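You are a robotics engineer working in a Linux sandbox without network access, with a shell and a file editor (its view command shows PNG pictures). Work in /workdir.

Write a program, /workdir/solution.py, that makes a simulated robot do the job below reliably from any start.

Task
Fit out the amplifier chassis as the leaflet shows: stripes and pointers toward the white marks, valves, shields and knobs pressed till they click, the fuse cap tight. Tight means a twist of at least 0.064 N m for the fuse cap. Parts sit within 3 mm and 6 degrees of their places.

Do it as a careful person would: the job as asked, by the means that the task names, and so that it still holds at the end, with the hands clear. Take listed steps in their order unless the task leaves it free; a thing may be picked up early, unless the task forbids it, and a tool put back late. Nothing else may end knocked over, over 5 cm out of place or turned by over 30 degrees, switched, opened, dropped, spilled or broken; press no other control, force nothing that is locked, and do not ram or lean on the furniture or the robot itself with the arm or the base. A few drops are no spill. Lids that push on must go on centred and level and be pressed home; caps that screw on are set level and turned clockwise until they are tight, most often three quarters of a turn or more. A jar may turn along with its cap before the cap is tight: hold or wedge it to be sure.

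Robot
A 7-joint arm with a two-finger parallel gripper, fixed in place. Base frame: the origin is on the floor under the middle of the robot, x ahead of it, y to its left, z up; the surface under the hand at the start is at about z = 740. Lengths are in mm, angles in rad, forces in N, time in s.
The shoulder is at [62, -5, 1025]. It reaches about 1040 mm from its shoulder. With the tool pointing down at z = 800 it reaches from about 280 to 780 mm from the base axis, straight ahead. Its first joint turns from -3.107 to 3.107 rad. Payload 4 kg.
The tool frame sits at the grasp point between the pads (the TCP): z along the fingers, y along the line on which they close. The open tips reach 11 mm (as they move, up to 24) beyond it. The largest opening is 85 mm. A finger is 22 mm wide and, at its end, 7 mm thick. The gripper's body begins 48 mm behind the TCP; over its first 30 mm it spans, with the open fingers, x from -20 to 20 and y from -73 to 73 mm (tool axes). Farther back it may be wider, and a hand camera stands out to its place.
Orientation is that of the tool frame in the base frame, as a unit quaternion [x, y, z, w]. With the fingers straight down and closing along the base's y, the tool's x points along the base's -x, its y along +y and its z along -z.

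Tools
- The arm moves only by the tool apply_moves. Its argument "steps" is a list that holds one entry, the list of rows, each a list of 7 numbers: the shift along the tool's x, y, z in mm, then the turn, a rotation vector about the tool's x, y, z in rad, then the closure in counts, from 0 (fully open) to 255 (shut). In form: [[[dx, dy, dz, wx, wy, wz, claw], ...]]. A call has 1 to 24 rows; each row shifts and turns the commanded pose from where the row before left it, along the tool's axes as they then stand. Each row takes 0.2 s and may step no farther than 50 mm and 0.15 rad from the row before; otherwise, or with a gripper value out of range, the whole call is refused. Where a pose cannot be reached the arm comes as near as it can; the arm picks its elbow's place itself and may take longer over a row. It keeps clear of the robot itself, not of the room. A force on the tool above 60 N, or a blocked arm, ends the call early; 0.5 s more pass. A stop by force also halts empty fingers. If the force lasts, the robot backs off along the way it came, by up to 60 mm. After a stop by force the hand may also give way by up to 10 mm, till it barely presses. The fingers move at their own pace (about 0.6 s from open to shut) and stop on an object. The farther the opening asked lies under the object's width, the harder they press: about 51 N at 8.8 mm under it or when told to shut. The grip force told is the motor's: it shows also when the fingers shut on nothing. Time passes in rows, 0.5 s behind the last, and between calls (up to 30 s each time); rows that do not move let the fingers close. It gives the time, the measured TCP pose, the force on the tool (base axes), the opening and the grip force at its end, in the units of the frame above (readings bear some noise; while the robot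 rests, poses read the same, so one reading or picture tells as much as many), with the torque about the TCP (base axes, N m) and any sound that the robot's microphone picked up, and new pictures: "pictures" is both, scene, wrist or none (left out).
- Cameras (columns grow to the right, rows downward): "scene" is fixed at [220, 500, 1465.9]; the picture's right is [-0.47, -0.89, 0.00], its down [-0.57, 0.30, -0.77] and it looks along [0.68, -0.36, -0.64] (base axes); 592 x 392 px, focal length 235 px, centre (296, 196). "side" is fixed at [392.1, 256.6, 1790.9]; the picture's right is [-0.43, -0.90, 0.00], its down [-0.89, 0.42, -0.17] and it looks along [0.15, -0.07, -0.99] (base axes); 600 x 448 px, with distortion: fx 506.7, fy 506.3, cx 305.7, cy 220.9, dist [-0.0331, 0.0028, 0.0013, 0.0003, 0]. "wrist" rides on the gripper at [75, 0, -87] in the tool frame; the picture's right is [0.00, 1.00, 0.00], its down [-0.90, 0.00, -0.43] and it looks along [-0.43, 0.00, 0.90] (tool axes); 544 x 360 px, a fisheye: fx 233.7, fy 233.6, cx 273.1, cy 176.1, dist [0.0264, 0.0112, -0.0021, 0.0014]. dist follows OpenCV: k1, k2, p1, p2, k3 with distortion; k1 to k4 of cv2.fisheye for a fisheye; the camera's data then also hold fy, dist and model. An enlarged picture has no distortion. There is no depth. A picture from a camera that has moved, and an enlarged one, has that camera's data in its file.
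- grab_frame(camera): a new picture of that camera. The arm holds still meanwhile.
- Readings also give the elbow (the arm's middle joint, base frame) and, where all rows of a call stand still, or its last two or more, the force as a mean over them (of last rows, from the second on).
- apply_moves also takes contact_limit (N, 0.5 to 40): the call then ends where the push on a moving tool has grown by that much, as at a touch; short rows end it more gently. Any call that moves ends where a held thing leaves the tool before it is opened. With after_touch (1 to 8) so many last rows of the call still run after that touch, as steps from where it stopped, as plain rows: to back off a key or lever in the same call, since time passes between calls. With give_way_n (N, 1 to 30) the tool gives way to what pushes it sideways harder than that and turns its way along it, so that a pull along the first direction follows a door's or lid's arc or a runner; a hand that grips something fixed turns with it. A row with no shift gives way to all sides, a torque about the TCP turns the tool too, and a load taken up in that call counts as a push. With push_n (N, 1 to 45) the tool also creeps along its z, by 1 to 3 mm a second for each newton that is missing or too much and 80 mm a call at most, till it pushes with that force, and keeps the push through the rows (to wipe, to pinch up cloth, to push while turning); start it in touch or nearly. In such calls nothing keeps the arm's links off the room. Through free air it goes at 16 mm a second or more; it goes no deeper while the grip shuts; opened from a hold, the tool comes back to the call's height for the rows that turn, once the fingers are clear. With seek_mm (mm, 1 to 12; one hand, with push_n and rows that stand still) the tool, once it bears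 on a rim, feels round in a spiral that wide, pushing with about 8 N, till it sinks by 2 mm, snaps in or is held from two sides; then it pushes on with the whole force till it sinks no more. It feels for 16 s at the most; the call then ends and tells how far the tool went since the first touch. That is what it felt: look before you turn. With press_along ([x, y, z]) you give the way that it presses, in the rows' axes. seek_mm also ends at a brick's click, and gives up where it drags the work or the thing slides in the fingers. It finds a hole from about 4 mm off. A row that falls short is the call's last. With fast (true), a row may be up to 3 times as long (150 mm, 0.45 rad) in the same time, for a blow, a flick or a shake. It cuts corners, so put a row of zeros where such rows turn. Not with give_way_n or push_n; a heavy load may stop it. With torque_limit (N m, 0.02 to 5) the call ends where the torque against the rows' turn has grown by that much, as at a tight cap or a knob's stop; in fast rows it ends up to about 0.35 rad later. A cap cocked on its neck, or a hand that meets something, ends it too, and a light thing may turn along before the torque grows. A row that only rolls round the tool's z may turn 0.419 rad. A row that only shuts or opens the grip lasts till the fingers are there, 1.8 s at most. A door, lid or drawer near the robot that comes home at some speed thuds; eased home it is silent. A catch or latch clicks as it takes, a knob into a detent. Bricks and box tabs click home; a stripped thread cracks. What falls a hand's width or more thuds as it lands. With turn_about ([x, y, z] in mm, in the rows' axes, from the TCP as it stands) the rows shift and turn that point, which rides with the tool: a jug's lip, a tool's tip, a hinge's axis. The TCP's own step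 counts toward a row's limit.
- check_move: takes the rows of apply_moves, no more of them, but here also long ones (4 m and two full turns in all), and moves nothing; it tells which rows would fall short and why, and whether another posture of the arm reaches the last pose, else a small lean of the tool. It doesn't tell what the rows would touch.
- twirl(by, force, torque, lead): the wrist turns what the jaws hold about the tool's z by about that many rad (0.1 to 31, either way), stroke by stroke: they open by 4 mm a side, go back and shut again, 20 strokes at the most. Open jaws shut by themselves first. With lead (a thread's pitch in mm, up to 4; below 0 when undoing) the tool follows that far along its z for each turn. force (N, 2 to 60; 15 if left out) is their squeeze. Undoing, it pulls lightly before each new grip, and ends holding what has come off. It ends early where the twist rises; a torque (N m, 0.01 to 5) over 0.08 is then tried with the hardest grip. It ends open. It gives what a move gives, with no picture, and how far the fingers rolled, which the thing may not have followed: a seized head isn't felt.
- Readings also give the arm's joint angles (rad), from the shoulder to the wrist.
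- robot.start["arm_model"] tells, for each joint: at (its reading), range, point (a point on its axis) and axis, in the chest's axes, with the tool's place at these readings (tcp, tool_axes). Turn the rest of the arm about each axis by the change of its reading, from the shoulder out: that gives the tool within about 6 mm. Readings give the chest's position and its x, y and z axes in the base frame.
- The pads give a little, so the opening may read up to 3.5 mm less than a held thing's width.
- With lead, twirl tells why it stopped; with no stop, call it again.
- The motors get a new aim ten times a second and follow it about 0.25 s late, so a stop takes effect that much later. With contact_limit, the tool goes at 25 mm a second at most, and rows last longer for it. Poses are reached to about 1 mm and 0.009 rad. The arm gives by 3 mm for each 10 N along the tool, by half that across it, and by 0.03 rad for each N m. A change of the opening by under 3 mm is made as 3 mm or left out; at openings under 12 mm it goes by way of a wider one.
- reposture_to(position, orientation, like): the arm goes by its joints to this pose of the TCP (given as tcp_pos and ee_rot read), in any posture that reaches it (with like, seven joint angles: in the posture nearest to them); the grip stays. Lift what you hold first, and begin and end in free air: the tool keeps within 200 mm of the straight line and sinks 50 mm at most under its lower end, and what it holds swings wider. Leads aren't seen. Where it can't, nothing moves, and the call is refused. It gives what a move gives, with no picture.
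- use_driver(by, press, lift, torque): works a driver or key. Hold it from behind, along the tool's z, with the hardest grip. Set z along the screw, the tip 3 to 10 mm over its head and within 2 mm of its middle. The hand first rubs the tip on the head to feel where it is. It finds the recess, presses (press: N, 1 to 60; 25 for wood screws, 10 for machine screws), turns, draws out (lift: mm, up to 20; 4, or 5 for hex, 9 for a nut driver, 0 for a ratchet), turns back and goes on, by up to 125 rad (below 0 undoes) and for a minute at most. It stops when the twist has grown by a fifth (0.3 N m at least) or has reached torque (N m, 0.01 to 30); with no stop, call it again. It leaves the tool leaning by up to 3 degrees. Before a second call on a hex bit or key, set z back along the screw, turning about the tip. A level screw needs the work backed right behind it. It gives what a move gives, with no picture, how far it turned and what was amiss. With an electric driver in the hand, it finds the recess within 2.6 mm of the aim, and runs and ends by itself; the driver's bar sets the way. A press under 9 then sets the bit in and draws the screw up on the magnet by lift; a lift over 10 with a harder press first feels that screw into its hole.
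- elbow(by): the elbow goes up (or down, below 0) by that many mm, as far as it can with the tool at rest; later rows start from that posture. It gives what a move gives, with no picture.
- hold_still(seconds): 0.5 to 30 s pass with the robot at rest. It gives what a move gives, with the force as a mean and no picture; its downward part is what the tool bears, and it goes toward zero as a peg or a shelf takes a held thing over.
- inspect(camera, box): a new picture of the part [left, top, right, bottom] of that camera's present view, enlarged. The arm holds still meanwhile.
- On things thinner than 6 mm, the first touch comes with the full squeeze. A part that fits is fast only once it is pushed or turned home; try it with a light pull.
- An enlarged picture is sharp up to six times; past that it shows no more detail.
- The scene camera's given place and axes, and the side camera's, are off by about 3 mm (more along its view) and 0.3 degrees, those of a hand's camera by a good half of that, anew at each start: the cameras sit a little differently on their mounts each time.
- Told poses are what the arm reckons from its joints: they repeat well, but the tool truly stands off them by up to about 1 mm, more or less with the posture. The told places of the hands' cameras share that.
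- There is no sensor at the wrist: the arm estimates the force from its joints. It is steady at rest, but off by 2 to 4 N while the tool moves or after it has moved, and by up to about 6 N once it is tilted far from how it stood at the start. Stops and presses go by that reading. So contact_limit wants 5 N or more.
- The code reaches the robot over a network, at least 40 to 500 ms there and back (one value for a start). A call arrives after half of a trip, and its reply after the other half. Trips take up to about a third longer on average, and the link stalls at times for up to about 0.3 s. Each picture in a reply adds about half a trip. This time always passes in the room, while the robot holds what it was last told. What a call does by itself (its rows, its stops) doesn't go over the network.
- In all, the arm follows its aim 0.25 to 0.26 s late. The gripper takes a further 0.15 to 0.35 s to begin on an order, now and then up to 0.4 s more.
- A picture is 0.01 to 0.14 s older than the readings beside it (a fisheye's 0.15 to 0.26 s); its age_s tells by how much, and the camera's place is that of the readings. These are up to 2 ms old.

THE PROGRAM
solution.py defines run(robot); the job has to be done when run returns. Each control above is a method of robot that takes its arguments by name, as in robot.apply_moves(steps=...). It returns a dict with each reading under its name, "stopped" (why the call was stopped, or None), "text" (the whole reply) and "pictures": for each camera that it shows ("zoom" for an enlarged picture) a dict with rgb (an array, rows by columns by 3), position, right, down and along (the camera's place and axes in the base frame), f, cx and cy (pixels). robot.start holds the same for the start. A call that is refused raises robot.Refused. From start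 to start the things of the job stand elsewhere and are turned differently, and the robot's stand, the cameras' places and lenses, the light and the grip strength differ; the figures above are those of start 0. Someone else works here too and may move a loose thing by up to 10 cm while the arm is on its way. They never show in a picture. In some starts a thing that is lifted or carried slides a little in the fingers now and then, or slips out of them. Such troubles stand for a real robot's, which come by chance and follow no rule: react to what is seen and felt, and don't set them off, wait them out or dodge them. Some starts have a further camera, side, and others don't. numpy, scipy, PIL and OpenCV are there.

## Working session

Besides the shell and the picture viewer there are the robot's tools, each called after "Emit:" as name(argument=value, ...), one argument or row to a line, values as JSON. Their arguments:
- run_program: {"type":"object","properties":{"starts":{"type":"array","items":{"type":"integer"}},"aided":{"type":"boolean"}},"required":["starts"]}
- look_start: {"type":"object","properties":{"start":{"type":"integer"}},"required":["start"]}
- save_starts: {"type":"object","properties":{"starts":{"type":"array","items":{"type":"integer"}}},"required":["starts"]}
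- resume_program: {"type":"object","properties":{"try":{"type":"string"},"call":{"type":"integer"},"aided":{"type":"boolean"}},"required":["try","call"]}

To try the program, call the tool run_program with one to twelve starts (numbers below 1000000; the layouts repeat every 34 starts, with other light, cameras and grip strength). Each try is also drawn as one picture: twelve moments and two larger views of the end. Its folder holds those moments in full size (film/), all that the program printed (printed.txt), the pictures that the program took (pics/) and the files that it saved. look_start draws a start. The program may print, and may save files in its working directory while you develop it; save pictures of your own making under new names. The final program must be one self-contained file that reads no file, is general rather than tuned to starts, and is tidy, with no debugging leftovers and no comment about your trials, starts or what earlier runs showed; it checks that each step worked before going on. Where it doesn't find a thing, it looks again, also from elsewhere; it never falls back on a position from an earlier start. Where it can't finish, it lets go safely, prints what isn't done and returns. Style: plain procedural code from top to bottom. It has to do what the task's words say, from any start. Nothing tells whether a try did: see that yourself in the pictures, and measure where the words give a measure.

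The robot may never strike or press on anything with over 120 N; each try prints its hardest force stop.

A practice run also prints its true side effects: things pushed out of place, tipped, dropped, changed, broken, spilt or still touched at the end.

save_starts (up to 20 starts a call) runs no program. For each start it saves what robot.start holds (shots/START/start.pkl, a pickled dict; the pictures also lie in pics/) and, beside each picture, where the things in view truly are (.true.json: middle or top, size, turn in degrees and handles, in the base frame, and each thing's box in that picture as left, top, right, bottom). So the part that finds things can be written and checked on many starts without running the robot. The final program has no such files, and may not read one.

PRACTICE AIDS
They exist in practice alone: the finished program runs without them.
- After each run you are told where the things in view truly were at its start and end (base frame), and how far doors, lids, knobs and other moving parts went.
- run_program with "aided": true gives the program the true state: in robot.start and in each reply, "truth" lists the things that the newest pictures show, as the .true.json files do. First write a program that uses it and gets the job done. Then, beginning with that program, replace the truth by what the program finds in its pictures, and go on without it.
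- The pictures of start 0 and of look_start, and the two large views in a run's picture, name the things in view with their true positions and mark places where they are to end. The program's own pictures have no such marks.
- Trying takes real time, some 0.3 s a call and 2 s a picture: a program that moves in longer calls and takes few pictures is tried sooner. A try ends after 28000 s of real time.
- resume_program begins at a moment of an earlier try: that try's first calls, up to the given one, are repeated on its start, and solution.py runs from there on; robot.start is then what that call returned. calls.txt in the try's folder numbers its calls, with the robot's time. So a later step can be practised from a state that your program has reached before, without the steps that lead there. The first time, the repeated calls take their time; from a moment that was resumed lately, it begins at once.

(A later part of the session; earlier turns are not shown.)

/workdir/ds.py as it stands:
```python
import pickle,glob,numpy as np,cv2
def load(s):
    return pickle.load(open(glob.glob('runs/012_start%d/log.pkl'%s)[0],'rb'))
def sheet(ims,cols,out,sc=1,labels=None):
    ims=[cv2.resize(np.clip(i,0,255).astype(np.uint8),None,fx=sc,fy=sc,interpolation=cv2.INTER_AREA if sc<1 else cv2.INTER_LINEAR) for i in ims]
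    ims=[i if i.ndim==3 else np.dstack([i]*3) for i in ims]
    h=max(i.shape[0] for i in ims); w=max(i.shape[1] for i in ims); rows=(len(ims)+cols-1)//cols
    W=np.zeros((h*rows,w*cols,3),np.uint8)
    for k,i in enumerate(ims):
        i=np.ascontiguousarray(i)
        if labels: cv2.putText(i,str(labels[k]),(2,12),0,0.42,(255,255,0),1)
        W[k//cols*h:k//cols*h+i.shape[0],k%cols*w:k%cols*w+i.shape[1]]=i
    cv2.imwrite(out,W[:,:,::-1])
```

```bash
cd /workdir && cat src/f_fit.py dev.py off.py
```

```text
# ---------------------------------------------------------------- matching things to pictures

def sample(image, pixels):
    flat = pixels.reshape(-1, 2).astype(np.float32)
    padded = np.zeros((-(-len(flat) // 4096) * 4096, 2), np.float32)
    padded[:len(flat)] = flat
    values = cv2.remap(image, padded.reshape(-1, 4096, 2), None, cv2.INTER_LINEAR)
    return values.reshape(len(padded), -1)[:len(flat)].reshape(pixels.shape[:-1] + image.shape[2:])


def tints_of(view):
    """Redness, blueness and brightness of each pixel, against the table."""
    if 'tints' not in view:
        r, g, b = np.log(cv2.GaussianBlur(view['rgb'], (0, 0), 1.0) + 4).transpose(2, 0, 1)
        light = (r + g + b) / 3
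        grey = state['grey'] + np.clip(np.percentile(light, 75) - state['grey'][2], -0.3, 0.3) * Z
        view['tints'] = (np.dstack([r - g, b - g, light]) - grey).astype(np.float32)
    return view['tints']


def lines_of(view, blur):
    """The picture's edges, smeared over about blur pixels: their strength and doubled direction, as a vector."""
    level = int(np.clip(np.round(2 * np.log2(blur)), 0, 9))
    if 'lines' not in view:
        logs = np.log(cv2.GaussianBlur(view['rgb'], (0, 0), 1.1) + 30)
        dx, dy = cv2.Scharr(logs, -1, 1, 0) / 32, cv2.Scharr(logs, -1, 0, 1) / 32
        field = cv2.GaussianBlur(np.dstack([(dx * dx - dy * dy).sum(2), 2 * (dx * dy).sum(2)]), (0, 0), 0.7)
        slope, angle = np.hypot(field[..., 0], field[..., 1]) ** 0.5, np.arctan2(field[..., 1], field[..., 0])
        pixels = np.dstack(np.meshgrid(np.arange(slope.shape[1]), np.arange(slope.shape[0])))
        beside = [sample(slope, pixels + step * heading(angle / 2)[..., :2]) for step in (-1, 1, -3, 3)]
        rise = np.maximum(slope - (beside[2] + beside[3]) / 2, 0) * (slope >= np.maximum(beside[0], beside[1]))
        strength = rise ** 2 / (rise ** 2 + (2.0 * np.percentile(slope, 35)) ** 2 + 0.006 ** 2)
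        view['lines'] = {'thin': (heading(angle)[..., :2] * strength[..., None]).astype(np.float32)}
    if level not in view['lines']:
        sigma = 2 ** (level / 2)
        view['lines'][level] = cv2.GaussianBlur(view['lines']['thin'], (0, 0), sigma) * np.float32(2.5 * sigma)
    return view['lines'][level], 2 ** (level / 2)


def cover(views, solids):
    """Notes in each view how far away the hand and these solids are, so that what they hide isn't looked for."""
    for view in views:
        rows, columns = view['rgb'].shape[:2]
        pixels = np.dstack(np.meshgrid(np.arange(0, columns, 4), np.arange(0, rows, 4))) + 1.5
        rays = np.dstack([(pixels - view['centre']) / view['f'], np.ones(pixels.shape[:2])]) @ view['camera'][:3, :3].T
        hand = [(view['tool'] @ T, half, is_round) for T, half, is_round in finger_solids(view['width'])]
        view['depth'] = np.minimum(first_hit(view['camera'][:3, 3], rays, solids + hand), 1e4).astype(np.float32)


def in_view(view, local):
    """Pixels of points given in the camera's frame, and whether the points show."""
    pixels = local[..., :2] * (view['f'] / np.maximum(local[..., 2:], 1)) + view['centre'].astype(np.float32)
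    cell = (pixels / 4).astype(int)
    rows, columns = view['depth'].shape
    inside = (pixels.min(-1) > 3) & (cell[..., 0] < columns - 1) & (cell[..., 1] < rows - 1)
    return pixels, inside & (view['depth'][cell[..., 1] * inside, cell[..., 0] * inside] > local[..., 2] - 4)


def aspect_in(view, kind, poses):
    """The poses in the camera's frame, and from which way each is seen."""
    local = (inverse(view['camera']) @ poses).astype(np.float32)
    way = -(carry(local, middle_of(kind))[:, None] @ local[:, :3, :3])[:, 0]
    return local, np.argmax(way.astype(np.float32) @ AROUND.T.astype(np.float32), 1)


def edge_response(view, kind, poses, blur, steps, skip=1):
    """How well the picture's edges agree with the thing's at steps (of about blur mm) across them."""
    local, aspect = aspect_in(view, kind, poses)
    edges, back = aspects(kind)[0][aspect, ::skip], np.swapaxes(local[:, :3, :3], 1, 2)
    points = edges[..., :3] @ back + local[:, None, :3, 3]
    planes = np.cross(points, edges[..., 3:] @ back)
    planes /= np.hypot(planes[..., 0], planes[..., 1])[..., None] + 1e-6
    pixels, shown = in_view(view, points)
    image, sigma = lines_of(view, blur * view['f'] / max(np.median(points[:, 0, 2]), 50))
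    found = sample(image, pixels + np.float32(sigma) * np.array(steps, np.float32)[:, None, None, None] * planes[..., :2])
    nx, ny = planes[..., 0], planes[..., 1]
    response = np.clip(found[..., 0] * (nx * nx - ny * ny) + found[..., 1] * 2 * nx * ny, -0.5, 1)
    return response, shown, points, planes, sigma, abs(edges[..., 5 if kind in ROUND else 4]) > 0.7


def likeness(view, pixels, tint):
    wanted = np.array(list(TINTS.values()), np.float32)[tint]
    off = (sample(tints_of(view), pixels) - wanted[..., 0, :]) / wanted[..., 1, :]
    return 1 / (1 + (np.sum(off * off, -1) / 5) ** 2)


def colour_response(view, kind, poses):
    local, aspect = aspect_in(view, kind, poses)
    spots = aspects(kind)[1][aspect]
    pixels, shown = in_view(view, carry(local, spots[..., :3]).astype(np.float32))
    return likeness(view, pixels, spots[..., 3].astype(int)), shown, spots[..., 3] == list(TINTS).index(MAIN_TINT[kind])


def agreement(kind, poses, views, blur, skip=1):
    """For each pose, how well its edges and its colours agree with the views (each up to 1), and in how many it shows.

    Lengthwise and crosswise edges both have to agree, and so has the thing's main tint.
    """
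    good, seen = np.zeros((2, 4, len(poses)))
    reach = np.linalg.norm(aspects(kind)[0][0, :, :3] - middle_of(kind), axis=1).max()
    for view in views:
        local = carry(inverse(view['camera']), carry(poses, middle_of(kind)))
        inside = np.flatnonzero(abs(local[:, :2]).max(1) - reach < local[:, 2] * view['centre'].max() / view['f'])
        for some in np.array_split(inside, len(inside) // 3000 + 1) if len(inside) else ():
            response, shown, *_, lengthwise = edge_response(view, kind, poses[some], blur, [0], skip)
            alike, painted, main = colour_response(view, kind, poses[some])
            for i, (value, counted) in enumerate(((response[0], shown & lengthwise), (response[0], shown & ~lengthwise),
                                                  (alike, painted), (alike, painted & main))):
                good[i, some] += (value * counted).mean(1)
                seen[i, some] += counted.mean(1)
    along, across, colours, main = np.maximum(good, 0) / (seen + np.array([[0.08], [0.08], [0.05], [0.03]]) * min(len(views), 3))
    mirrors_ground = (kind in ('power', 'shield')) & (abs(poses[:, 2, 2]) > 0.95)
    return np.sqrt((along + 0.02) * (across + 0.02)), np.maximum(np.minimum(colours, main), 0.5 * mirrors_ground), seen[0] + seen[1]


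def refine(kind, poses, views, blurs, freedom, skip=1):
    """Draws each pose onto the edges in the views. freedom is the covariance of a step (shift, turn)."""
    for blur in blurs:
        normal, pull = np.zeros((len(poses), 6, 6)), np.zeros((len(poses), 6, 1))
        middles = carry(poses, middle_of(kind))
        for view in views:
            steps = np.array([-1.5, -0.75, 0, 0.75, 1.5])
            response, shown, points, planes, sigma, _ = edge_response(view, kind, poses, blur, steps, skip)
            response = np.maximum(response, 0) ** 2 * shown
            weight = response.mean(0)
            off = 1.6 * np.tensordot(steps, response, 1) / (response.sum(0) + 1e-6) * sigma * points[..., 2] / view['f']
            planes = planes @ view['camera'][:3, :3].T
            slope = np.concatenate([planes, np.cross(carry(view['camera'], points) - middles[:, None], planes)], -1)
            weighted = np.swapaxes(slope * weight[..., None], 1, 2) * (30 / weight.shape[1] / blur ** 2)
            normal, pull = normal + weighted @ slope, pull + weighted @ off[..., None]
        step = (freedom @ np.linalg.solve(normal @ freedom + np.eye(6), pull))[..., 0]
        poses = pose(middles + step[:, :3], turn(step[:, 3:]) @ poses[:, :3, :3]) @ pose(-middle_of(kind))
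    return poses


def freedom_of(shift, swing, axes=np.eye(3)):
    """The covariance of a step of about these shifts along, and turns about, the given axes."""
    frame = np.kron(np.eye(2), axes)
    return frame @ np.diag(np.r_[shift * np.ones(3), swing * np.ones(3)] ** 2) @ frame.T


def merit_of(kind, poses, views, blur, skip=1):
    edges, colours, _ = agreement(kind, poses, views, blur, skip)
    return edges * (colours + 0.15)


def distinct(kind, poses, merit, count, apart):
    """The best poses that differ from each other by at least that many mm somewhere."""
    order = np.argsort(-merit)[:40 * count]
    reach = LENGTH.get(kind, 200) / 2
    marks = [middle_of(kind) + reach * Z, middle_of(kind) - reach * Z] + [middle_of(kind) - 1.5 * reach * Y] * (kind not in ROUND)
    places, chosen = carry(poses[order], np.array(marks)), []
    left = np.ones(len(order), bool)
    while left.any() and len(chosen) < count:
        chosen.append(np.argmax(left))
        left &= np.linalg.norm(places - places[chosen[-1]], axis=-1).max(1) > apart
    return poses[order[chosen]]


def sift(kind, seeds, views, blur, finest, count, freedom):
    """Narrows rough poses down to the few that suit the views best, the best first."""
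    poses = distinct(kind, seeds, merit_of(kind, seeds, views, blur, 2), count, 2 * blur)
    while True:
        poses = refine(kind, poses, views, [blur, blur, 0.75 * blur], freedom, 1 + (len(poses) > 30))
        blur, count = max(0.56 * blur, finest), max(count // 3, 6)
        poses = distinct(kind, poses, merit_of(kind, poses, views, blur), count, 2 * blur + 1)
        if blur == finest:
            poses = refine(kind, poses, views, [blur] * 3, freedom)
            return distinct(kind, poses, merit_of(kind, poses, views, blur), count, 2 * blur + 1)


def bearings(kind, step):
    """Orientations about that far apart that cover all the ways a part can lie."""
    n = int(4 * np.pi / step ** 2)
    z = np.linspace(1, -1, n)
    ups = heading(np.arange(n) * 2.39996) * np.sqrt(1 - z * z)[:, None] + z[:, None] * Z
    axes = axes_from(Y + 0.01 * X + 0.02 * Z, ups)
    if kind in ROUND:
        return axes
    return (axes[:, None] @ spin(np.arange(0, 6.28, step))).reshape(-1, 3, 3)


ROUND = ('rectifier', 'power', 'preamp', 'shield', 'fuse', 'cap')


def calibrate(chassis, views):
    """Works out the chassis's pose and how the hand's camera sits on its mount, from close views of the chassis."""
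    marks, sightings = np.array([(*at, 8) for at in BIG_SOCKETS + SMALL_SOCKETS + SHAFTS]), []
    for view in views:
        own = refine('chassis', chassis['pose'][None], [view], [4, 4, 3, 3, 2, 2, 1.4, 1, 1, 0.7, 0.5, 0.5, 0.4, 0.4],
                     freedom_of(5, 0.03))
        if agreement('chassis', own, [view], 0.5)[0][0] > 0.45:
            local = carry(inverse(view['camera']) @ own[0], marks)
            shown = in_view(view, local)[1]
            sightings.append((view['told'], marks[shown], local[shown]))

    def unpack(x):
        return chassis['pose'] @ pose(x[:3], turn(x[3:6] / 200)), pose(x[6:9], turn(x[9:] / 200))

    def misfit(x):
        place, fix = unpack(x)
        offs = [(carry(inverse(told @ fix) @ place, own) - seen) * (3, 3, 1.5) / len(own) ** 0.5 for told, own, seen in sightings]
        return np.r_[np.vstack(offs).ravel(), place[2, :2] / 0.003, x[6:9] / 2.0, x[9:] / 0.6]

    if len(sightings) >= 2:
        chassis['pose'], state['eye_fix'] = unpack(optimize.least_squares(misfit, np.zeros(12)).x)
    return len(sightings)


def table_grey(views):
    """The commonest tint among the brighter pixels, which is the table's."""
    r, g, b = np.log(np.vstack([cv2.blur(view['rgb'], (5, 5))[::4, ::4].reshape(-1, 3) for view in views]) + 4).T
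    tints = np.c_[r - g, b - g, (r + g + b) / 3][g > np.percentile(g, 50)]
    for _ in range(2):
        tints = tints[np.argsort(np.linalg.norm((tints - np.median(tints, 0))[:, :2], axis=1))[:len(tints) // 2]]
    return np.median(tints, 0)


MAIN_TINT = dict(rectifier='brown', power='black', preamp='glass', shield='steel', fuse='steel', cap='red', knob='cream',
                 chassis='green', rack='wood', board='felt', leaflet='dark print')

import pickle,time,os
np.set_printoptions(precision=2,suppress=True,linewidth=200)
KINDS={'amplifier chassis':'chassis','power valve':'power','rectifier valve':'rectifier','preamp valve':'preamp','valve shield':'shield','pointer knob':'knob','fuse cap':'cap','cartridge fuse':'fuse','shield board':'board','valve rack':'rack','amplifier leaflet':'leaflet'}
LOG=[]; CALLS=[0]; T0=time.time(); _print=print
def print(*a):
    LOG.append(' '.join(map(str,a)))
    with open('log.txt','a') as f: f.write(LOG[-1]+'\n')
    if not LOG[-1].startswith(('#','Trying')): _print(*a)
def fmt(a):
    if isinstance(a,np.ndarray) and a.shape==(4,4): return '<%.1f %.1f %.1f z(%.2f %.2f %.2f) yaw%.1f>'%(*a[:3,3],*a[:3,2],np.arctan2(a[1,0],a[0,0])/DEG)
    if isinstance(a,(float,np.floating)): return '%.2f'%a
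    return str(a)[:90]
def note(tag,*a):
    n=len(LOG)
    if a and isinstance(a[-1],list) and a[-1] and isinstance(a[-1][0],dict):
        V=a[-1]; a=a[:-1]; kind='chassis' if tag=='chassis' else a[0]; T=a[-1]; ims=[]
        for v in V:
            im=v['rgb']; im=np.ascontiguousarray((255*np.clip(im/np.percentile(im,99.5),0,1)**.8).astype(np.uint8))
            local,asp=aspect_in(v,kind,T[None]); px,sh=in_view(v,carry(local[0],aspects(kind)[0][asp[0]][:,:3]))
            for p,s in zip(px,sh):
                if abs(p).max()<5000: cv2.circle(im,tuple(int(round(x*8)) for x in p),11,(0,255,255) if s else (255,0,255),-1,cv2.LINE_AA,3)
            ims.append(cv2.resize(im,(400,400),interpolation=cv2.INTER_AREA))
        cv2.imwrite('n%03d.jpg'%n,np.hstack(ims)[:,:,::-1])
        pickle.dump(dict(tag=tag,kind=kind,pose=T,grey=state['grey'],views=[{k:(x.astype(np.uint8) if k=='rgb' else x.astype(np.float16) if k=='depth' else x) for k,x in v.items() if k not in('lines','tints','busy')} for v in V]),open('n%03d.pkl'%n,'wb'))
    print('#%d c%d t%.0f r%.0f'%(n,CALLS[0],state['reply']['time_s'],time.time()-T0),tag,*map(fmt,a))
def slim():
    for p in state['parts']:
        for v in p.get('views',[]):
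            for k in('lines','tints','busy'): v.pop(k,None)
            v['rgb']=v['rgb'].astype(np.uint8).astype(np.float32)
def checkpoint():
    keep={k:v for k,v in state.items() if k not in('robot','aspects','grasps','reply')}
    saved=[(p,p.pop('views')) for p in state['parts'] if 'views' in p]
    pickle.dump(keep,open('cp%03d.pkl'%CALLS[0],'wb'))
    for p,v in saved: p['views']=v
    note('checkpoint')
def restore():
    robot=state['robot']
    class W:
        Refused=robot.Refused; start=robot.start
        def __getattr__(s,n):
            def f(**k):
                if n!='check_move': CALLS[0]+=1
                try: r=getattr(robot,n)(**k)
                except robot.Refused as e: note('REFUSED',n,str(e)[:90]); raise
                if r.get('stopped') and not any(w in r['stopped'] for w in('as much as was asked','it sank','twist')): note('STOP',n,r['stopped'])
                if r.get('heard') and r['heard']!='snap': note('HEARD',r['heard'])
                return r
            return f
    state['robot']=W()
    if RESUME and robot.start['time_s']>0:
        keep=pickle.load(open(RESUME,'rb')); keep.pop('tool'); state.update(keep); CALLS[0]=int(RESUME[-7:-4])
        for p in state['parts']: p['views']=[]
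        return True
    return False
RESUME=None
# offline access to the program's functions
import glob,pickle,time,sys
for f in sorted(glob.glob('/workdir/src/*.py')): exec(compile(open(f).read(),f,'exec'))
from ds import load,sheet
np.set_printoptions(precision=2,suppress=True,linewidth=170)
state.update(aspects={},grasps={},grey=np.array([.08,-.2,4.7]),eye_fix=np.eye(4),table=740.,things=[],held=None,shoulder=np.array([62,-5,1025.]))
def overlay(view,items,box=None,gain=True):
    im=view['rgb']; im=np.ascontiguousarray((255*np.clip(im/np.percentile(im,99.5),0,1)**.8).astype(np.uint8))
    for kind,T in items:
        local,a=aspect_in(view,kind,T[None]); e=aspects(kind)[0][a[0]]
        px,sh=in_view(view,carry(local[0],e[:,:3]))
        for p,s in zip(px,sh):
            if abs(p).max()<5000: cv2.circle(im,tuple(int(round(v*8)) for v in p),10,(0,255,255) if s else (255,0,255),-1,cv2.LINE_AA,3)
    return im
def views_of(L,pred):
    state['eye']=L['eye']
    return [make_view(p,w) for t,p,w in L['shots'] if t and pred(t)]
def truth_things(L):
    th={}
    for (k,c),t in L['truth'].items():
        c=np.array(c); R=spin(t['yaw']*DEG)
        if k=='chassis': th[k]=dict(kind=k,pose=pose([c[0],c[1],786],R))
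        elif k in('rack','board'): th[k]=dict(kind=k,pose=pose([c[0],c[1],740],R))
        elif k=='leaflet': th[k]=dict(kind=k,pose=pose(np.array([c[0],c[1],740])-96*R[:,1],R))
    return th
import json
def start_views(s,cams=('scene',)):
    S=pickle.load(open('/workdir/shots/%d/start.pkl'%s,'rb')); V=[]
    for c in cams:
        p=S['pictures'][c]; rgb=p['rgb']
        if c=='side':
            K=np.array([[p['f'],0,p['cx']],[0,p['fy'],p['cy']],[0,0,1]]); rgb=cv2.undistort(rgb,K,np.array(p['dist']))
        V.append(dict(camera=camera_pose(p),f=p['f'],centre=np.array([p['cx'],p['cy']]),rgb=rgb.astype(np.float32),tool=pose([0,0,-999]),width=85))
    T={}
    for f in glob.glob('/workdir/shots/%d/pics/*.true.json'%s):
        d=json.load(open(f)); d=d if isinstance(d,list) else d.get('things',d)
        for t in d:
            if t['name'] in KINDS: T[(KINDS[t['name']],tuple(t['centre']))]=t
    return V,dict(truth=T)
KINDS={'amplifier chassis':'chassis','power valve':'power','rectifier valve':'rectifier','preamp valve':'preamp','valve shield':'shield','pointer knob':'knob','fuse cap':'cap','cartridge fuse':'fuse','shield board':'board','valve rack':'rack','amplifier leaflet':'leaflet'}
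from PIL import Image
def note(*a): pass
def run_views(d,lo=0,hi=99):
    V=[]; w=json.load(open(d+'/pics/000_wrist.json'))
    state['eye']=pose([75,0,-87],np.array([[0,1,0],[-.9,0,-.43],[-.43,0,.9]]).T/np.array([1,.9974,.9974]))
    for f in sorted(glob.glob(d+'/pics/*zoom.json'))[lo:hi]:
        p=json.load(open(f)); p['rgb']=np.array(Image.open(f[:-4]+'png').convert('RGB')); V.append(make_view(p,85))
    return V
def noted(d,n):
    r=pickle.load(open(glob.glob('/workdir/runs/%s/n%03d.pkl'%(d,n))[0],'rb')); state['grey']=r['grey']
    for v in r['views']: v['rgb']=v['rgb'].astype(np.float32); v['depth']=v['depth'].astype(np.float32)
    return r
```

```bash
cd /workdir && cat src/g_find.py
```

```text
# ---------------------------------------------------------------- finding things

def tint_map(views, points, tint):
    """For each point, how much it looks like that tint in the views that show it."""
    alike, count = 0, 0.3
    for view in views:
        pixels, shown = in_view(view, carry(inverse(view['camera']), points))
        alike, count = alike + shown * likeness(view, pixels, list(TINTS).index(tint)), count + shown
    return alike / count


def edge_map(views, points):
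    """For each point, how many edges run near it in the views that show it."""
    busy, count = 0, 0.3
    for view in views:
        if 'busy' not in view:
            view['busy'] = cv2.GaussianBlur(np.linalg.norm(lines_of(view, 2)[0], axis=2) ** 2, (0, 0), 10)
        pixels, shown = in_view(view, carry(inverse(view['camera']), points))
        busy, count = busy + shown * np.minimum(sample(view['busy'], pixels), 0.1) * 10, count + shown
    return busy / count


def plot(centre, reach, pitch, z):
    """A square of points around the centre, and its shape."""
    steps = np.arange(-reach, reach + 1, pitch)
    return grid(centre[0] + steps, centre[1] + steps, [z]), (len(steps), len(steps))


def find_fixture(kind, views, centre, reach):
    """The pose of the chassis, rack, board or leaflet, or None."""
    level, pitch = {'chassis': (DECK, 14), 'rack': (20, 10), 'board': (8, 10), 'leaflet': (43, 12)}[kind]
    points, shape = plot(centre, reach, pitch, state['table'] + level)
    heat = ndimage.uniform_filter(tint_map(views, points, MAIN_TINT[kind]).reshape(shape), 3 if kind == 'leaflet' else 9).ravel()
    spot = carry(SHEET, [134, 49, 0]) if kind == 'leaflet' else (kind != 'chassis') * level * Z
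    seeds = pose(points[np.argsort(-heat)[:500], None], spin(np.arange(0, 360, 8) * DEG)).reshape(-1, 4, 4) @ pose(-spot)
    seeds = seeds[np.argsort(-sum(colour_response(view, kind, seeds)[0].mean(1) for view in views))[:4000]]
    best = sift(kind, seeds, views, 7.0, 1.5, 60, freedom_of((10, 10, 1), (0, 0, 0.1)))[:1]
    return best[0], merit_of(kind, best, views, 1.5)[0]


def map_table(views):
    """Notes the table top's outline, and the cloth on it as a thing to keep off."""
    points, shape = plot(state['chassis']['pose'][:3, 3], 800, 10, state['table'])
    bare = ndimage.binary_opening(tint_map(views, points, 'table').reshape(shape) > 0.4, iterations=2)
    labels = ndimage.label(bare | (ground_under(points) > state['table'] + 1).reshape(shape))[0].ravel()
    state['outline'] = cv2.convexHull(points[labels == labels[len(labels) // 2], :2].astype(np.float32))[:, 0]
    state['bare'] = points[bare.ravel() & (inside_table(points) > 60)]
    cloth = ndimage.binary_opening(tint_map(views, points + 20 * Z, 'teal').reshape(shape) > 0.4)
    labels, count = ndimage.label(cloth & (ground_under(points) < state['table'] + 1).reshape(shape))
    for label in range(1, count + 1):
        if np.sum(labels == label) > 60:
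            middle, size, angle = cv2.minAreaRect(points[labels.ravel() == label, :2].astype(np.float32))
            state['cloths'].append(dict(kind='cloth', pose=pose([*middle, state['table']], spin(angle * DEG)),
                                        solids=[block(-size[0] / 2, size[0] / 2, -size[1] / 2, size[1] / 2, 0, 33)]))
    state['things'] += state['cloths']


def inside_table(points):
    """How far the points are from the table's edge."""
    corners = state['outline']
    sides = unit(np.roll(corners, -1, 0) - corners)
    offsets = points[..., None, :2] - corners
    return (sides[:, 0] * offsets[..., 1] - sides[:, 1] * offsets[..., 0]).min(-1)


def ground_under(points):
    """The height of what lies under these points."""
    fixed = [solid for name in ('chassis', 'rack', 'board') for solid in solids_of(state[name])]
    above = points * (1, 1, 0) + 2000 * Z
    return np.maximum(2000 - first_hit(above, np.broadcast_to(-Z, above.shape), fixed), state['table'])


def plausible(kind, poses):
    """Near 1 for poses that rest on something without sinking into it."""
    gaps = clearance(poses, skin(kind), np.zeros(len(skin(kind))), scene_solids(), worst=-20)
    return 1 / (1 + (np.maximum(abs(gaps) - 2.5, 0) / 4) ** 2)


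def homes(kind):
    """The empty holes in which a part of this kind can stand."""
    fixture, holes, z = {'rectifier': ('rack', BIG_HOLES, 9), 'power': ('rack', BIG_HOLES, 9), 'preamp': ('rack', SMALL_HOLES, 13),
                         'fuse': ('board', [FUSE_BLOCK], 8)}.get(kind, ('rack', [], 0))
    return [T for T in (state[fixture]['pose'] @ pose([*at, z]) for at in holes) if not is_taken(kind, T)]


def is_taken(kind, place):
    middle = carry(place, middle_of(kind))
    return any(distance(middle, solid) < 2 for part in located() for solid in solids_of(part))


def located():
    return [part for part in state['parts'] if part['pose'] is not None and part is not state['held']]


def centre_of(part):
    return carry(part['pose'], middle_of(part['kind']))


def search(kind, views, centre, reach, count):
    """The likeliest poses of parts of this kind around the centre, with their merit, the best first."""
    small, found = kind in ('cap', 'knob', 'fuse'), []
    for home in homes(kind):
        fitted = refine(kind, home[None], views, [1.5, 1, 1, 0.7], freedom_of(1, 0.02))
        found.append((1.5 * merit_of(kind, fitted, views, 0.7)[0], fitted[0]))
    axes = bearings(kind, 36 * DEG) if kind in ('cap', 'knob') else np.r_[axes_from(Z, heading(np.arange(24) * 15 * DEG)), [np.eye(3)]]
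    seeds = resting_seeds(kind, views, centre, reach, axes, SOLIDS[kind][kind in VALVES][1][0])
    if kind == 'shield':
        seeds = np.r_[seeds, resting_seeds(kind, views, centre, reach, spin(np.array([0, np.pi]), X), LENGTH[kind])]
    blur = 1.8 if small else 2.5
    merit, middles = merit_of(kind, seeds, views, blur, 3), carry(seeds, middle_of(kind))
    for _ in range(count):
        if not np.any(merit > 0):
            break
        gap = np.linalg.norm(middles - middles[np.argmax(merit)], axis=1)
        near = np.flatnonzero(gap < 30)
        near = seeds[near[np.argsort(-merit[near])[:400]]]
        merit[gap < 22] = 0
        best = sift(kind, near, views, blur, 0.7, 40, freedom_of((4, 4, 0.7), (0.05, 0.05, 0.2)))
        if not small:
            best = np.r_[best, sift(kind, leaning(kind, near[:30]), views, blur, 0.7, 40, freedom_of(3, 0.15))]
        worth = merit_of(kind, best, views, 0.7) * plausible(kind, best)
        found.append((worth.max(), best[np.argmax(worth)]))
    return sorted(found, key=lambda entry: -entry[0])


def resting_seeds(kind, views, centre, reach, axes, level):
    """Poses with these axes that rest on the ground wherever the views show the part's tint that high above it."""
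    points, shape = plot(centre, reach, 4 if LENGTH[kind] < 40 else 5, 0)
    ground = ground_under(points)
    points[:, 2] = ground + level
    heat = tint_map(views, points, MAIN_TINT[kind])
    heat = ndimage.uniform_filter(heat.reshape(shape), 2 if kind == 'fuse' else 3).ravel() * edge_map(views, points)
    heat *= (inside_table(points) > 10) & (ground < state['table'] + DECK + 25)
    for solid in scene_solids(state['chassis'], state['rack'], state['board'], *state['cloths'])[1:]:
        heat[distance(points, solid) < 2] = 0
    hottest = np.argsort(-heat)[:min({'cap': 500, 'knob': 200}.get(kind, 2500), np.sum(heat > 0.08))]
    anchor = 21 * Z if kind in ('power', 'rectifier') else middle_of(kind)
    rest = -((skin(kind) - anchor) @ axes[:, 2].T).min(0)
    return pose((points[hottest] - level * Z)[:, None] + rest[:, None] * Z, axes).reshape(-1, 4, 4) @ pose(-anchor)


def leaning(kind, poses):
    """The poses with either end propped up by various amounts."""
    propped = []
    for end, angle in grid((0, LENGTH[kind]), np.array([12, 25, 40]) * DEG):
        pivots, hinges = carry(poses, end * Z), unit(np.cross(poses[:, :3, 2], Z) + 1e-3 * X)
        propped.append(pose(pivots, turn((-angle if end else angle) * hinges)) @ pose(-pivots) @ poses)
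    return np.concatenate(propped)


def lose(part, near):
    part.update(pose=None, hint=np.r_[near[:2], state['table']], hunts=0, marked=False, seat=None)


def close_fit(kind, rough, views):
    """The pose near a rough one that suits the close views best, and its merit."""
    middle, freedom = middle_of(kind), freedom_of(4, 0.2)
    seeds = pose(carry(rough, middle) + grid(*[(-2, 2)] * 3)[:, None], bearings(kind, (30 if kind == 'knob' else 15) * DEG))
    best = sift(kind, seeds.reshape(-1, 4, 4) @ pose(-middle), views, 2.0, 0.4, 100, freedom)[:1]
    shifts = pose(middle + np.linspace(-0.25, 0.25, 11)[:, None] * LENGTH[kind] * Z)
    seeds = np.r_[best, [rough]][:, None, None] @ shifts[:, None] @ pose(axes=spin(np.array([0, np.pi]), Y)) @ pose(-middle)
    best = np.r_[best, sift(kind, seeds.reshape(-1, 4, 4), views, 1.3, 0.4, 30, freedom)]
    merit = merit_of(kind, best, views, 0.4)
    return best[np.argmax(merit)], merit.max()


def examine(part):
    """Measures the part's pose from close by. Tells whether it is there."""
    kind, views = part['kind'], []
    for _ in range(3):
        others, rough = scene_solids(part)[1:], part['pose']
        ends = 1.5 * abs(WAYS[:, :2] @ rough[:2, 2])
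        fresh = look_round(carry(rough, skin(kind)[::3]), 220, LENGTH[kind] + 50, 3, 38 * DEG, others, ends)
        views = views[-2:] + fresh
        if len(views) < 2:
            break
        cover(views, others)
        part['pose'], merit = close_fit(kind, rough, views)
        note('examine', kind, merit, part['pose'], views)
        if merit > SURE[kind] and np.linalg.norm(centre_of(part) - carry(rough, middle_of(kind))) < 14:
            part.update(views=views, marked=False)
            return True
        if merit < 0.6 * SURE[kind]:
            break
    lose(part, carry(rough, middle_of(kind)))
    return False


def stripe_signs(view, place):
    """For each bearing round a big valve's base, how much the view shows a crisp light stripe there."""
    out = heading(np.arange(144) * 2.5 * DEG)
    points = carry(place, 16.1 * out + np.arange(14, 30, 1.5)[:, None, None] * Z)
    pixels, shown = in_view(view, carry(inverse(view['camera']), points))
    facing = out @ unit(carry(inverse(place), view['camera'][:3, 3]) * (1, 1, 0)) * (shown.mean(0) > 0.45)
    light = np.sum(np.log(sample(view['rgb'], pixels)[..., 2] + 10) * shown, 0) / np.maximum(shown.sum(0), 1)
    signs = []
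    for side in (1, -1):
        inner, rim, outer, beyond = (np.roll(light, side * steps) for steps in (2, 4, 5, 7))
        signs.append(2 * inner - rim - outer - abs(light - inner) - abs(outer - beyond))
    return np.maximum(np.minimum(*signs), 0) * (facing > 0.35), facing


def read_stripe(part):
    """Turns a standing big valve's pose to where its stripe is. Tells whether the stripe was seen."""
    views, others = list(part['views']), scene_solids(part)[1:]
    out = heading(np.arange(144) * 2.5 * DEG)
    for _ in range(5):
        signs, facing = np.array([stripe_signs(view, part['pose']) for view in views]).transpose(1, 0, 2)
        total = (signs ** 2 * np.maximum(facing, 0) ** 2).sum(0)
        peak = np.argmax(total)
        note('stripe', signs[:, peak], facing[:, peak])
        if np.any((signs[:, peak] > 0.85) & (facing[:, peak] > 0.75)) or np.sum(signs[:, peak] > 0.8) > 1:
            way = (total * (out @ out[peak] > 0.99)) @ out
            part.update(pose=part['pose'] @ pose(axes=spin(np.arctan2(way[0], -way[1]))), marked=True)
            return True
        if signs[:, peak].max() < 0.6:
            peak = np.argmin(ndimage.uniform_filter1d(facing.max(0), 15, mode='wrap'))
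        spots = carry(part['pose'], 17 * out[peak] + np.arange(14, 31, 4)[:, None] * Z)
        wish = outlooks(spots, others, views[3:], 48 * DEG) + 5 * WAYS @ (part['pose'][:3, :3] @ out[peak])
        view = look(centre_of(part), 220, LENGTH[part['kind']] + 50, wish)
        if view is not None:
            cover([view], others)
            views.append(view)
    return False


def still_there(thing, views, least):
    """The thing's pose, drawn onto the views, if they show it about where it was; else None."""
    kind, place = thing['kind'], thing['pose'][None]
    cover(views, scene_solids(thing)[1:])
    fitted = refine(kind, place, views, [1.5, 1, 0.7, 0.5, 0.5], freedom_of(0.8, 0.02))
    moved = np.linalg.norm(carry(fitted[0], skin(kind)) - carry(place[0], skin(kind)), axis=1).max()
    merit = merit_of(kind, fitted, views, 0.7)[0]
    note('still there', kind, merit, moved, fitted[0], views)
    return fitted[0] if merit > least and moved < 3.5 else None


def refit(fixture, views):
    """Follows a fixture that may have been shifted, if the views show enough of it."""
    kind, place = fixture['kind'], fixture['pose']
    cover(views, scene_solids(fixture)[1:])
    if agreement(kind, place[None], views, 1.0)[2][0] < 0.8:
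        return
    fitted = refine(kind, place[None], views, [4, 3, 2, 1.4, 1, 0.7, 0.7], freedom_of((4, 4, 0.1), (0, 0, 0.03)))
    if merit_of(kind, fitted, views, 1.0)[0] < 0.25:
        cover(views, [])
        fitted = np.r_[fitted, [find_fixture(kind, views, place[:3, 3], 200)[0]]]
    merit = merit_of(kind, fitted, views, 1.0)
    note('refit', kind, merit, (inverse(place) @ fitted[np.argmax(merit)])[:3, 3])
    if merit.max() > 0.15:
        fixture['pose'] = fitted[np.argmax(merit)]
        for part in located():
            if part['seat'] is not None:
                part['pose'] = seat_pose(part['seat'])


def sweep(centre, reach, kinds):
    """Looks over an area: checks what is known to be there, and finds missing parts of these kinds."""
    spots = plot(centre, 0.6 * reach, 0.3 * reach, state['table'] + 10)[0]
    spots[:, 2] = ground_under(spots) + 10
    views = look_round(spots, max(300, 1.9 * reach), 2 * reach + 30, 4, 27 * DEG, scene_solids()[1:])
    if len(views) < 2:
        return
    for name in ('chassis', 'rack', 'board'):
        refit(state[name], views)
    for part in located():
        if part['seat'] is None and np.linalg.norm((centre_of(part) - centre)[:2]) < reach:
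            if still_there(part, views, 0.6 * LIKELY[part['kind']]) is None:
                lose(part, centre_of(part))
    for kind in kinds:
        missing = [part for part in state['parts'] if part['kind'] == kind and part['pose'] is None]
        if not missing:
            continue
        cover(views, scene_solids()[1:])
        for merit, place in search(kind, views, centre, 1.3 * reach, len(missing) + 3):
            note('candidate', kind, merit, carry(place, middle_of(kind)))
            if missing and merit > LIKELY[kind] and not is_taken(kind, place):
                part, before = missing[0], dict(missing[0])
                part['pose'] = place
                if examine(part):
                    missing.pop(0)
                else:
                    part.update(before)


def hunt(part):
    """Looks for a missing part at the next place: where it was, then farther and farther off."""
    tiles = plot(part['hint'], 880, 220, state['table'])[0]
    tiles = tiles[(inside_table(tiles) > -30) & (np.linalg.norm((tiles - state['shoulder'])[:, :2], axis=1) < 1000)]
    places = [(part['hint'], 120), (part['hint'], 220)]
    places += [(tile, 150) for tile in tiles[np.argsort(np.linalg.norm(tiles - part['hint'], axis=1))]]
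    part['hunts'] += 1
    if part['hunts'] > len(places):
        return False
    sweep(*places[part['hunts'] - 1], list(SURE) if part['hunts'] < 3 else [part['kind']])
    return True


def survey():
    """Finds the fixtures and the table, calibrates the hand's camera on the chassis, and finds the parts."""
    scene = state['robot'].start['pictures']['scene']
    views = [dict(make_view(scene, 85), tool=pose(-1000 * Z))]
    state['grey'] = table_grey(views)
    cover(views, [])
    chassis, merit = find_fixture('chassis', views, 600 * X, 600)
    if merit < 0.15:
        chassis = pose([600, 0, state['table'] + DECK], spin(-np.pi / 2))
    move(shifted(state['tool'], max(state['table'] + 340 - state['tool'][2, 3], 0) * Z))
    views = []
    for targets in ([(0, 170), (-280, 0), (280, 0), (0, -140)], [(-200, 200), (200, 200), (-380, -150), (380, -150), (0, 0)]):
        for target in targets:
            point = carry(chassis, [*target, -DECK])
            view = look(point, 500, 700, -3 * angle_between(WAYS, Z - 0.4 * chassis[:3, 1] * (target[1] > 0)))
            views += [view] * (view is not None)
        if views and find_fixtures(views, chassis[:3, 3]):
            break
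    else:
        raise Trouble('the chassis, rack, board and leaflet were not all found')
    map_table(views)
    state['headroom'] = 70
    calibrate_on_chassis()
    for name, offset, reach, kinds in (('rack', (40, 0, 0), 135, VALVES), ('board', (0, 0, 0), 190, ('cap', 'knob', 'shield', 'fuse'))):
        centre = carry(state[name]['pose'], [0, 0, 0])
        centre += offset[0] * unit((state['chassis']['pose'][:3, 3] - centre) * (1, 1, 0))
        for part in state['parts']:
            if part['kind'] in kinds:
                lose(part, centre)
        sweep(centre, reach, kinds)


def find_fixtures(views, centre):
    state['grey'] = table_grey(views)
    for name in FIXTURES:
        state[name]['pose'] = None
    for name, reach in zip(FIXTURES, (400, 520, 480, 480)):
        cover(views, scene_solids()[1:])
        place, merit = find_fixture(name, views, centre, reach)
        note('fixture', name, merit, place)
        if merit < 0.13:
            return False
        state[name]['pose'] = place
    cover(views, scene_solids()[1:])
    return True


def calibrate_on_chassis():
    chassis, views = state['chassis'], []
    for _ in range(3):
        for x, toward in ((-80, (-0.5, 0, 1)), (80, (0.5, 0, 1)), (0, (0, -0.6, 1))):
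            wish = -4 * angle_between(WAYS, chassis['pose'][:3, :3] @ toward)
            view = look(carry(chassis['pose'], x * X), 290, 230, wish)
            views += [view] * (view is not None)
        cover(views, [])
        if calibrate(chassis, views) >= 3:
            break
    rise = chassis['pose'][2, 3] - DECK - state['table']
    note('calibrated', len(views), chassis['pose'], state['eye_fix'][:3, 3])
    state['table'] += rise
    state['bare'][:, 2] += rise
    for thing in state['things']:
        if thing is not chassis and thing['pose'] is not None:
            thing['pose'] = shifted(thing['pose'], rise * Z)


FIXTURES = ('chassis', 'leaflet', 'rack', 'board')
# the merit from which a part is likely there in wide views, and surely there in close views
LIKELY = dict(cap=0.2, knob=0.17, rectifier=0.24, power=0.19, shield=0.2, preamp=0.1, fuse=0.08)
SURE = dict(cap=0.25, knob=0.25, rectifier=0.25, power=0.22, shield=0.25, preamp=0.17, fuse=0.15)
```

```bash
cd /workdir && cat src/h_plan.py
```

```text
# ---------------------------------------------------------------- choosing grasps

# lines on a part along which the pads can bear: both ends, the way they close, the width there, and a preference
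HOLDS = {
    'rectifier': [((0, 0, 58), (0, 0, 75), X, 38.4, 0), ((0, 0, 11), (0, 0, 32), X, 31.4, 0)],
    'power': [((0, 0, 35), (0, 0, 77), X, 28.6, 0), ((0, 0, 11), (0, 0, 32), X, 31.4, -0.2)],
    'preamp': [((0, 0, 9), (0, 0, 49), X, 20.8, 0), ((-4, 0, 30.5), (4, 0, 30.5), Z, 61, -1.5)],
    'shield': [((0, 0, 0), (0, 0, 64), X, 27.4, 0), ((-10, 0, 32.5), (10, 0, 32.5), Z, 65, -0.7)],
    'fuse': [((0, 0, 20), (0, 0, 32), X, 6.3, 0), ((0, 0, 0), (0, 0, 20), X, 6.3, -1)],
    'cap': [((0, 0, 0), (0, 0, 17), X, 18.3, 0), ((-7, 0, 9), (7, 0, 9), Z, 18, -0.5)],
    'knob': [((0, -3.8, 17), (0, 11.9, 17), X, 9.4, 1.0), ((0, 0, 4), (0, 0, 12.5), X, 15.6, 0),
             ((0, -3.35, 12.5), (0, -3.35, 20), Y, 30.5, -0.2), ((0, 0, 0), (0, 0, 3.1), X, 21, -0.6),
             ((0, -4, 10), (0, 9, 10), Z, 20, -0.3)],
}
ROLLS = spin(np.arange(24) * 15 * DEG)


def hold_options(kind, a, b, across, width):
    """Tool poses (in the part's frame) that put the pads on a line, and how firmly each holds."""
    a, b = np.array(a, float), np.array(b, float)
    length, along, tip = np.linalg.norm(b - a), unit(b - a), tip_reach(width)
    normal = np.cross(across, along)
    leans = np.arange(0, 360 if kind == 'knob' else 181, 15) * DEG
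    lean, flip, bite, slide = grid(leans, (1, -1), (2.5, 4.5, 7.5, 11, 16), np.arange(-16, length + 16)).T
    inward = np.where(np.sin(lean) < -0.01, -1, 1)[:, None] * normal
    axes = axes_from(flip[:, None] * across, np.sin(lean)[:, None] * normal - np.cos(lean)[:, None] * along)
    tools = pose(a + slide[:, None] * along + (bite - 11 * abs(np.cos(lean)))[:, None] * inward - tip * axes[:, :, 2], axes)
    stations = np.arange(0.25, length, 0.5)
    local = carry(inverse(tools), a + stations[:, None] * along)
    touch = (abs(local[..., 0]) < 10.5) & (local[..., 2] < tip - 0.5) & (local[..., 2] > tip - 35)
    contact = touch.sum(1) / 2
    centres, radii, is_end = hand_spheres(width + 3)
    good = np.flatnonzero((contact >= min(9, 0.8 * length)) & ((abs(np.sin(lean)) > 0.1) | (bite == 11)))
    good = good[clearance(tools[good], centres, radii + 2.5 * ~is_end, SOLIDS[kind]) > 0.3]
    firm = np.minimum(contact, 24) / 20 + np.minimum(bite, 9) / 8
    leading = np.where(np.cos(lean) > -0.01, np.argmax(touch, 1), np.argmax(touch[:, ::-1], 1)) / 2
    bucket = np.c_[lean, flip, bite, (leading + 0.1) // max(length / 4, 2.5)]
    good = good[np.argsort(-firm[good] + 0.001 * abs(slide[good] - length / 2), kind='stable')]
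    good = good[np.unique(bucket[good], axis=0, return_index=True)[1]]
    return tools[good], firm[good]


def grasps(kind):
    """All the grasps of a kind of part, in rows that differ by a roll about its axis: tool poses, holds, widths and worth."""
    if kind not in state['grasps']:
        options = [hold_options(kind, *hold[:4]) for hold in HOLDS[kind]]
        tools = pose(axes=ROLLS[:1 if kind == 'knob' else None, None]) @ np.concatenate([T for T, _ in options])
        hold = np.concatenate([np.full(len(T), i) for i, (T, _) in enumerate(options)])
        width, liking = np.array([entry[3:] for entry in HOLDS[kind]])[hold].T
        state['grasps'][kind] = dict(tool=tools, hold=hold, width=width, worth=np.concatenate([f for _, f in options]) + liking)
    return state['grasps'][kind]


def hand_room(tools, width, solids):
    """The least gap around the hand at these poses and on its way to them."""
    centres, radii, is_end = hand_spheres(width)
    behind = np.vstack([(centres - back * Z)[is_end | (centres[:, 0] > 40)] for back in (20, 45)])
    sizes = radii + 3.0 * ~is_end
    return clearance(tools, np.vstack([centres, behind]), np.r_[sizes, np.tile(sizes[is_end | (centres[:, 0] > 40)], 2)],
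                     solids, 6.0, 0.0)


def grasp_merit(kind, place, solids, rise, wanted=True):
    """For each grasp of a part at that place, how good it is there: 0 at best, -inf where the hand or the arm can't be."""
    table = grasps(kind)
    tools = place @ table['tool']
    merit = np.where((tools[..., 2, 2] < 0.1) & wanted, 0.0, -np.inf)
    for width in np.unique(table['width']):
        for spare, weight in ((0, 0.15), (5, 0.15), (12, 0.06)):
            some = np.isfinite(merit) & (table['width'] == width)
            gaps = hand_room(tools[some], min(width + spare, 85), solids)
            merit[some] += np.where((gaps > 0.8) | (spare > 5), weight * (np.maximum(gaps, -3) - 6), -np.inf)
    some = np.isfinite(merit)
    merit[some] += best_joints(tools[some], solids, rise)[1]
    return merit


def variants(kind, place, merit, free):
    """The place and the grasps' merit there, for each roll about the part's axis if that is free."""
    if not free or kind == 'knob':
        return [(place, merit)]
    return [(place @ pose(axes=roll), np.roll(merit, -k, 0)) for k, roll in enumerate(ROLLS)]


def seat_options(kind, seat, solids):
    merit = grasp_merit(kind, seat, solids, ENTRY[kind] + 30)
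    merit -= angle_between(-grasps(kind)['tool'][..., :3, 2], Z) * (0.9 if kind in ('knob', 'cap', 'fuse') else 0.5)
    return variants(kind, seat, merit, kind not in KEYED)


def free_spots(near, count):
    """Bare places on the table, within easy reach, where a part can be put down."""
    points = state['bare']
    room = np.min([distance(points + 5 * Z, solid) for solid in scene_solids()[1:]], 0)
    room = np.minimum(room, inside_table(points) - 20)
    cost = (np.linalg.norm(points - near, axis=1) + 4 * np.maximum(abs(np.linalg.norm((points - state['shoulder'])[:, :2], axis=1) - 490) - 70, 0)
            + 8 * np.maximum(130 - room, 0))
    spots = []
    while len(spots) < count and np.isfinite(cost).any():
        spots.append(points[np.argmin(cost)])
        cost[np.linalg.norm(points - spots[-1], axis=1) < 130] = np.inf
    return spots


def resting_options(kind, spot, solids, lying):
    """The ways a part can be put down at a spot, upright or lying: its pose and each grasp's merit there."""
    if lying:
        ways = [R @ spin(side * LYING[kind], Y) for R in ROLLS[::2] for side in ((1, -1) if kind == 'knob' else (1,))]
    else:
        ways = {'knob': ROLLS[::2], 'fuse': []}.get(kind, ROLLS[:1])
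    options = []
    for R in ways:
        place = pose(spot - (skin(kind) @ R.T)[:, 2].min() * Z - R @ middle_of(kind) * (1, 1, 0), R)
        options += variants(kind, place, grasp_merit(kind, place, solids, 50), True)
    return options


def best_move(start, options, bonus=0):
    """The best grasp that suits both the start and one of the options: merit, grasp and place."""
    merits = np.array([(start + merit).max() for _, merit in options]) + bonus
    place, merit = options[np.argmax(merits)]
    return merits.max(), np.unravel_index(np.argmax(start + merit), start.shape), place


def plan_move(part, seats, direct):
    """How to grasp the part and where to take it, as (merit, grasp, place, seat); the seat is None on the way to one."""
    kind, solids = part['kind'], scene_solids(part)
    worth, unread = grasps(kind)['worth'], kind in ('rectifier', 'power') and not part['marked']
    if direct and unread:
        return None
    start = grasp_merit(kind, part['pose'], solids, 50) + worth - part['mishaps'] * state['dice'].random(len(worth))
    if not np.isfinite(start).any():
        return None
    ends = [seat_options(kind, seat_pose(seat), solids) for seat in seats]
    if direct:
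        moves = [(*best_move(start, options), seat) for options, seat in zip(ends, seats)]
        best = max(moves, key=lambda entry: entry[0])
        return best if np.isfinite(best[0]) else None
    spots = free_spots(part['pose'][:3, 3], 2)
    rests = [option for spot in spots for option in resting_options(kind, spot, solids, False)]
    onward = np.max([merit for options in ends for _, merit in options], 0) if ends and not unread else 0
    for stage in range(3):
        if stage == 1:
            rests += [option for spot in spots for option in resting_options(kind, spot, solids, True)]
        if rests:
            bonus = np.array([(merit + onward + worth).max() for _, merit in rests])
            if unread and stage < 2:
                bonus[[place[2, 2] < 0.9 for place, _ in rests]] = -np.inf
            best = best_move(start, rests, bonus)
            if np.isfinite(best[0]):
                return (*best, None)
            if stage:
                onward = np.max([merit + extra for (_, merit), extra in zip(rests, bonus)], 0)
    return None


def tip_poses(points, yaw):
    """Tool poses, upright or leaning, that put the lowest edge of the shut finger tips at the points; and their merit."""
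    lean, bearing, roll = grid(np.array([0, 14, 28, 42]) * DEG, np.arange(8) * 45 * DEG, np.arange(12) * 30 * DEG)[7 * 12:].T
    axes = turn(lean[:, None] * heading(yaw + bearing)) @ spin(yaw + roll) @ spin(np.pi, X)
    edge = np.c_[-np.clip(10 * axes[:, 2, :2], -1, 1) * (10.5, 6.5), np.full(len(axes), tip_reach(0))]
    tools = pose(points[:, None] - (axes @ edge[..., None])[..., 0], axes)
    return tools, np.broadcast_to(-1.5 * lean - 0.7 * abs(np.sin(2 * roll)), tools.shape[:2]).copy()


def push_ways(part, fixed):
    """Directions and distances that bring a wedged part into the open, the best first."""
    points, middle = skin(part['kind']), centre_of(part)
    ways = heading(np.arange(48) * 7.5 * DEG) @ state['chassis']['pose'][:3, :3].T
    lengths, foot = np.arange(0, 170, 10), carry(part['pose'], points)[:, 2].min()
    shifts = ways[:, None] * lengths[:, None]
    gaps = clearance(shifted(part['pose'], shifts.reshape(-1, 3) + 3 * Z), points, np.zeros(len(points)), fixed[1:], 5.0, -20)
    gaps, ends = gaps.reshape(48, -1), middle + shifts
    tall = [solid for solid in scene_solids(part)[1:] if distance(np.r_[solid[0][:2, 3], foot + 3], solid) < 0 or solid[0][2, 3] > foot]
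    room = sum(np.minimum(np.min([distance(ends + up * Z, solid) for solid in tall], 0) / enough, 1) for up, enough in ((0, 50), (50, 80)))
    cost = 0.35 * lengths - 100 * room + 0.6 * np.maximum(np.linalg.norm((ends - state['shoulder'])[..., :2], axis=-1) - 660, 0)
    cost += 15 * part['mishaps'] * state['dice'].random((48, 1))
    cost[(np.minimum.accumulate(gaps, 1) < min(gaps[0, 0], 0) - 2) | (lengths < 20) | (inside_table(ends + 80 * ways[:, None]) < 0)] = np.inf
    return [(ways[i], lengths[np.argmin(cost[i])]) for i in np.argsort(cost.min(1)) if np.isfinite(cost[i].min())]


def plan_push(part):
    """Where the shut fingers start, and the shift that pushes a wedged part into the open; or None."""
    solids, own, middle = scene_solids(), solids_of(part), centre_of(part)
    fixed = scene_solids(*[other for other in located() if other['seat'] is None and not stands(other)], part)
    points = carry(part['pose'], skin(part['kind'])) - middle
    centres, radii, is_end = hand_spheres(0)
    for way, length in push_ways(part, fixed)[:24]:
        across = np.cross(Z, way)
        back, side, up = grid((17, 32, 60), (0, 0.3, -0.3, 0.6, -0.6), (2.5, 6, 11)).T
        level = middle + (side * (points @ across).max())[:, None] * across
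        touch = level + (first_hit(level - 150 * way, np.tile(way, (len(level), 1)), own).clip(0, 150) - 150)[:, None] * way
        starts = touch - back[:, None] * way
        starts[:, 2] = middle[2] + np.minimum(points[:, 2].min() + up, -1)
        tools, merit = tip_poses(starts, np.arctan2(way[1], way[0]))
        travels = np.repeat(back + length - 9, tools.shape[1])
        tools, merit = tools.reshape(-1, 4, 4), (merit - (2 * abs(side) + back / 50 + up / 15)[:, None]).ravel()
        gaps = hand_room(tools, 0, solids)
        for share in np.linspace(1, 0.1, 10):
            some = np.flatnonzero(gaps > 1.2)
            along = shifted(tools[some], share * travels[some, None] * way)
            gaps[some] = np.minimum(gaps[some], clearance(along, centres, radii + 3.0 * ~is_end, fixed, 6.0, 0.0))
        some = np.flatnonzero(gaps > 1.2)
        joints, ease = best_joints(tools[some], solids, 30)
        for i in np.argsort(-(merit[some] + 0.25 * gaps[some] + ease))[:min(np.isfinite(ease).sum(), 40)]:
            postures, slack = joints_like(shifted(tools[some[i]], travels[some[i]] * way), joints[i])
            if slack[0] > 0.06 and abs(postures[0] - joints[i]).max() < 1:
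                return tools[some[i]], travels[some[i]] * way
    return None


def stands(part):
    return abs(part['pose'][2, 2]) > 0.97


def seat_pose(seat):
    return state['chassis']['pose'] @ pose([*seat['at'], {'fuse': 2, 'cap': 20}.get(seat['kind'], 0)])


KEYED = ('rectifier', 'power', 'knob')
ENTRY = dict(rectifier=12, power=12, preamp=8, shield=61, fuse=18, cap=11, knob=14)
LYING = dict(rectifier=87 * DEG, power=91.5 * DEG, preamp=90 * DEG, shield=90 * DEG, fuse=90 * DEG, cap=90 * DEG, knob=102 * DEG)
```

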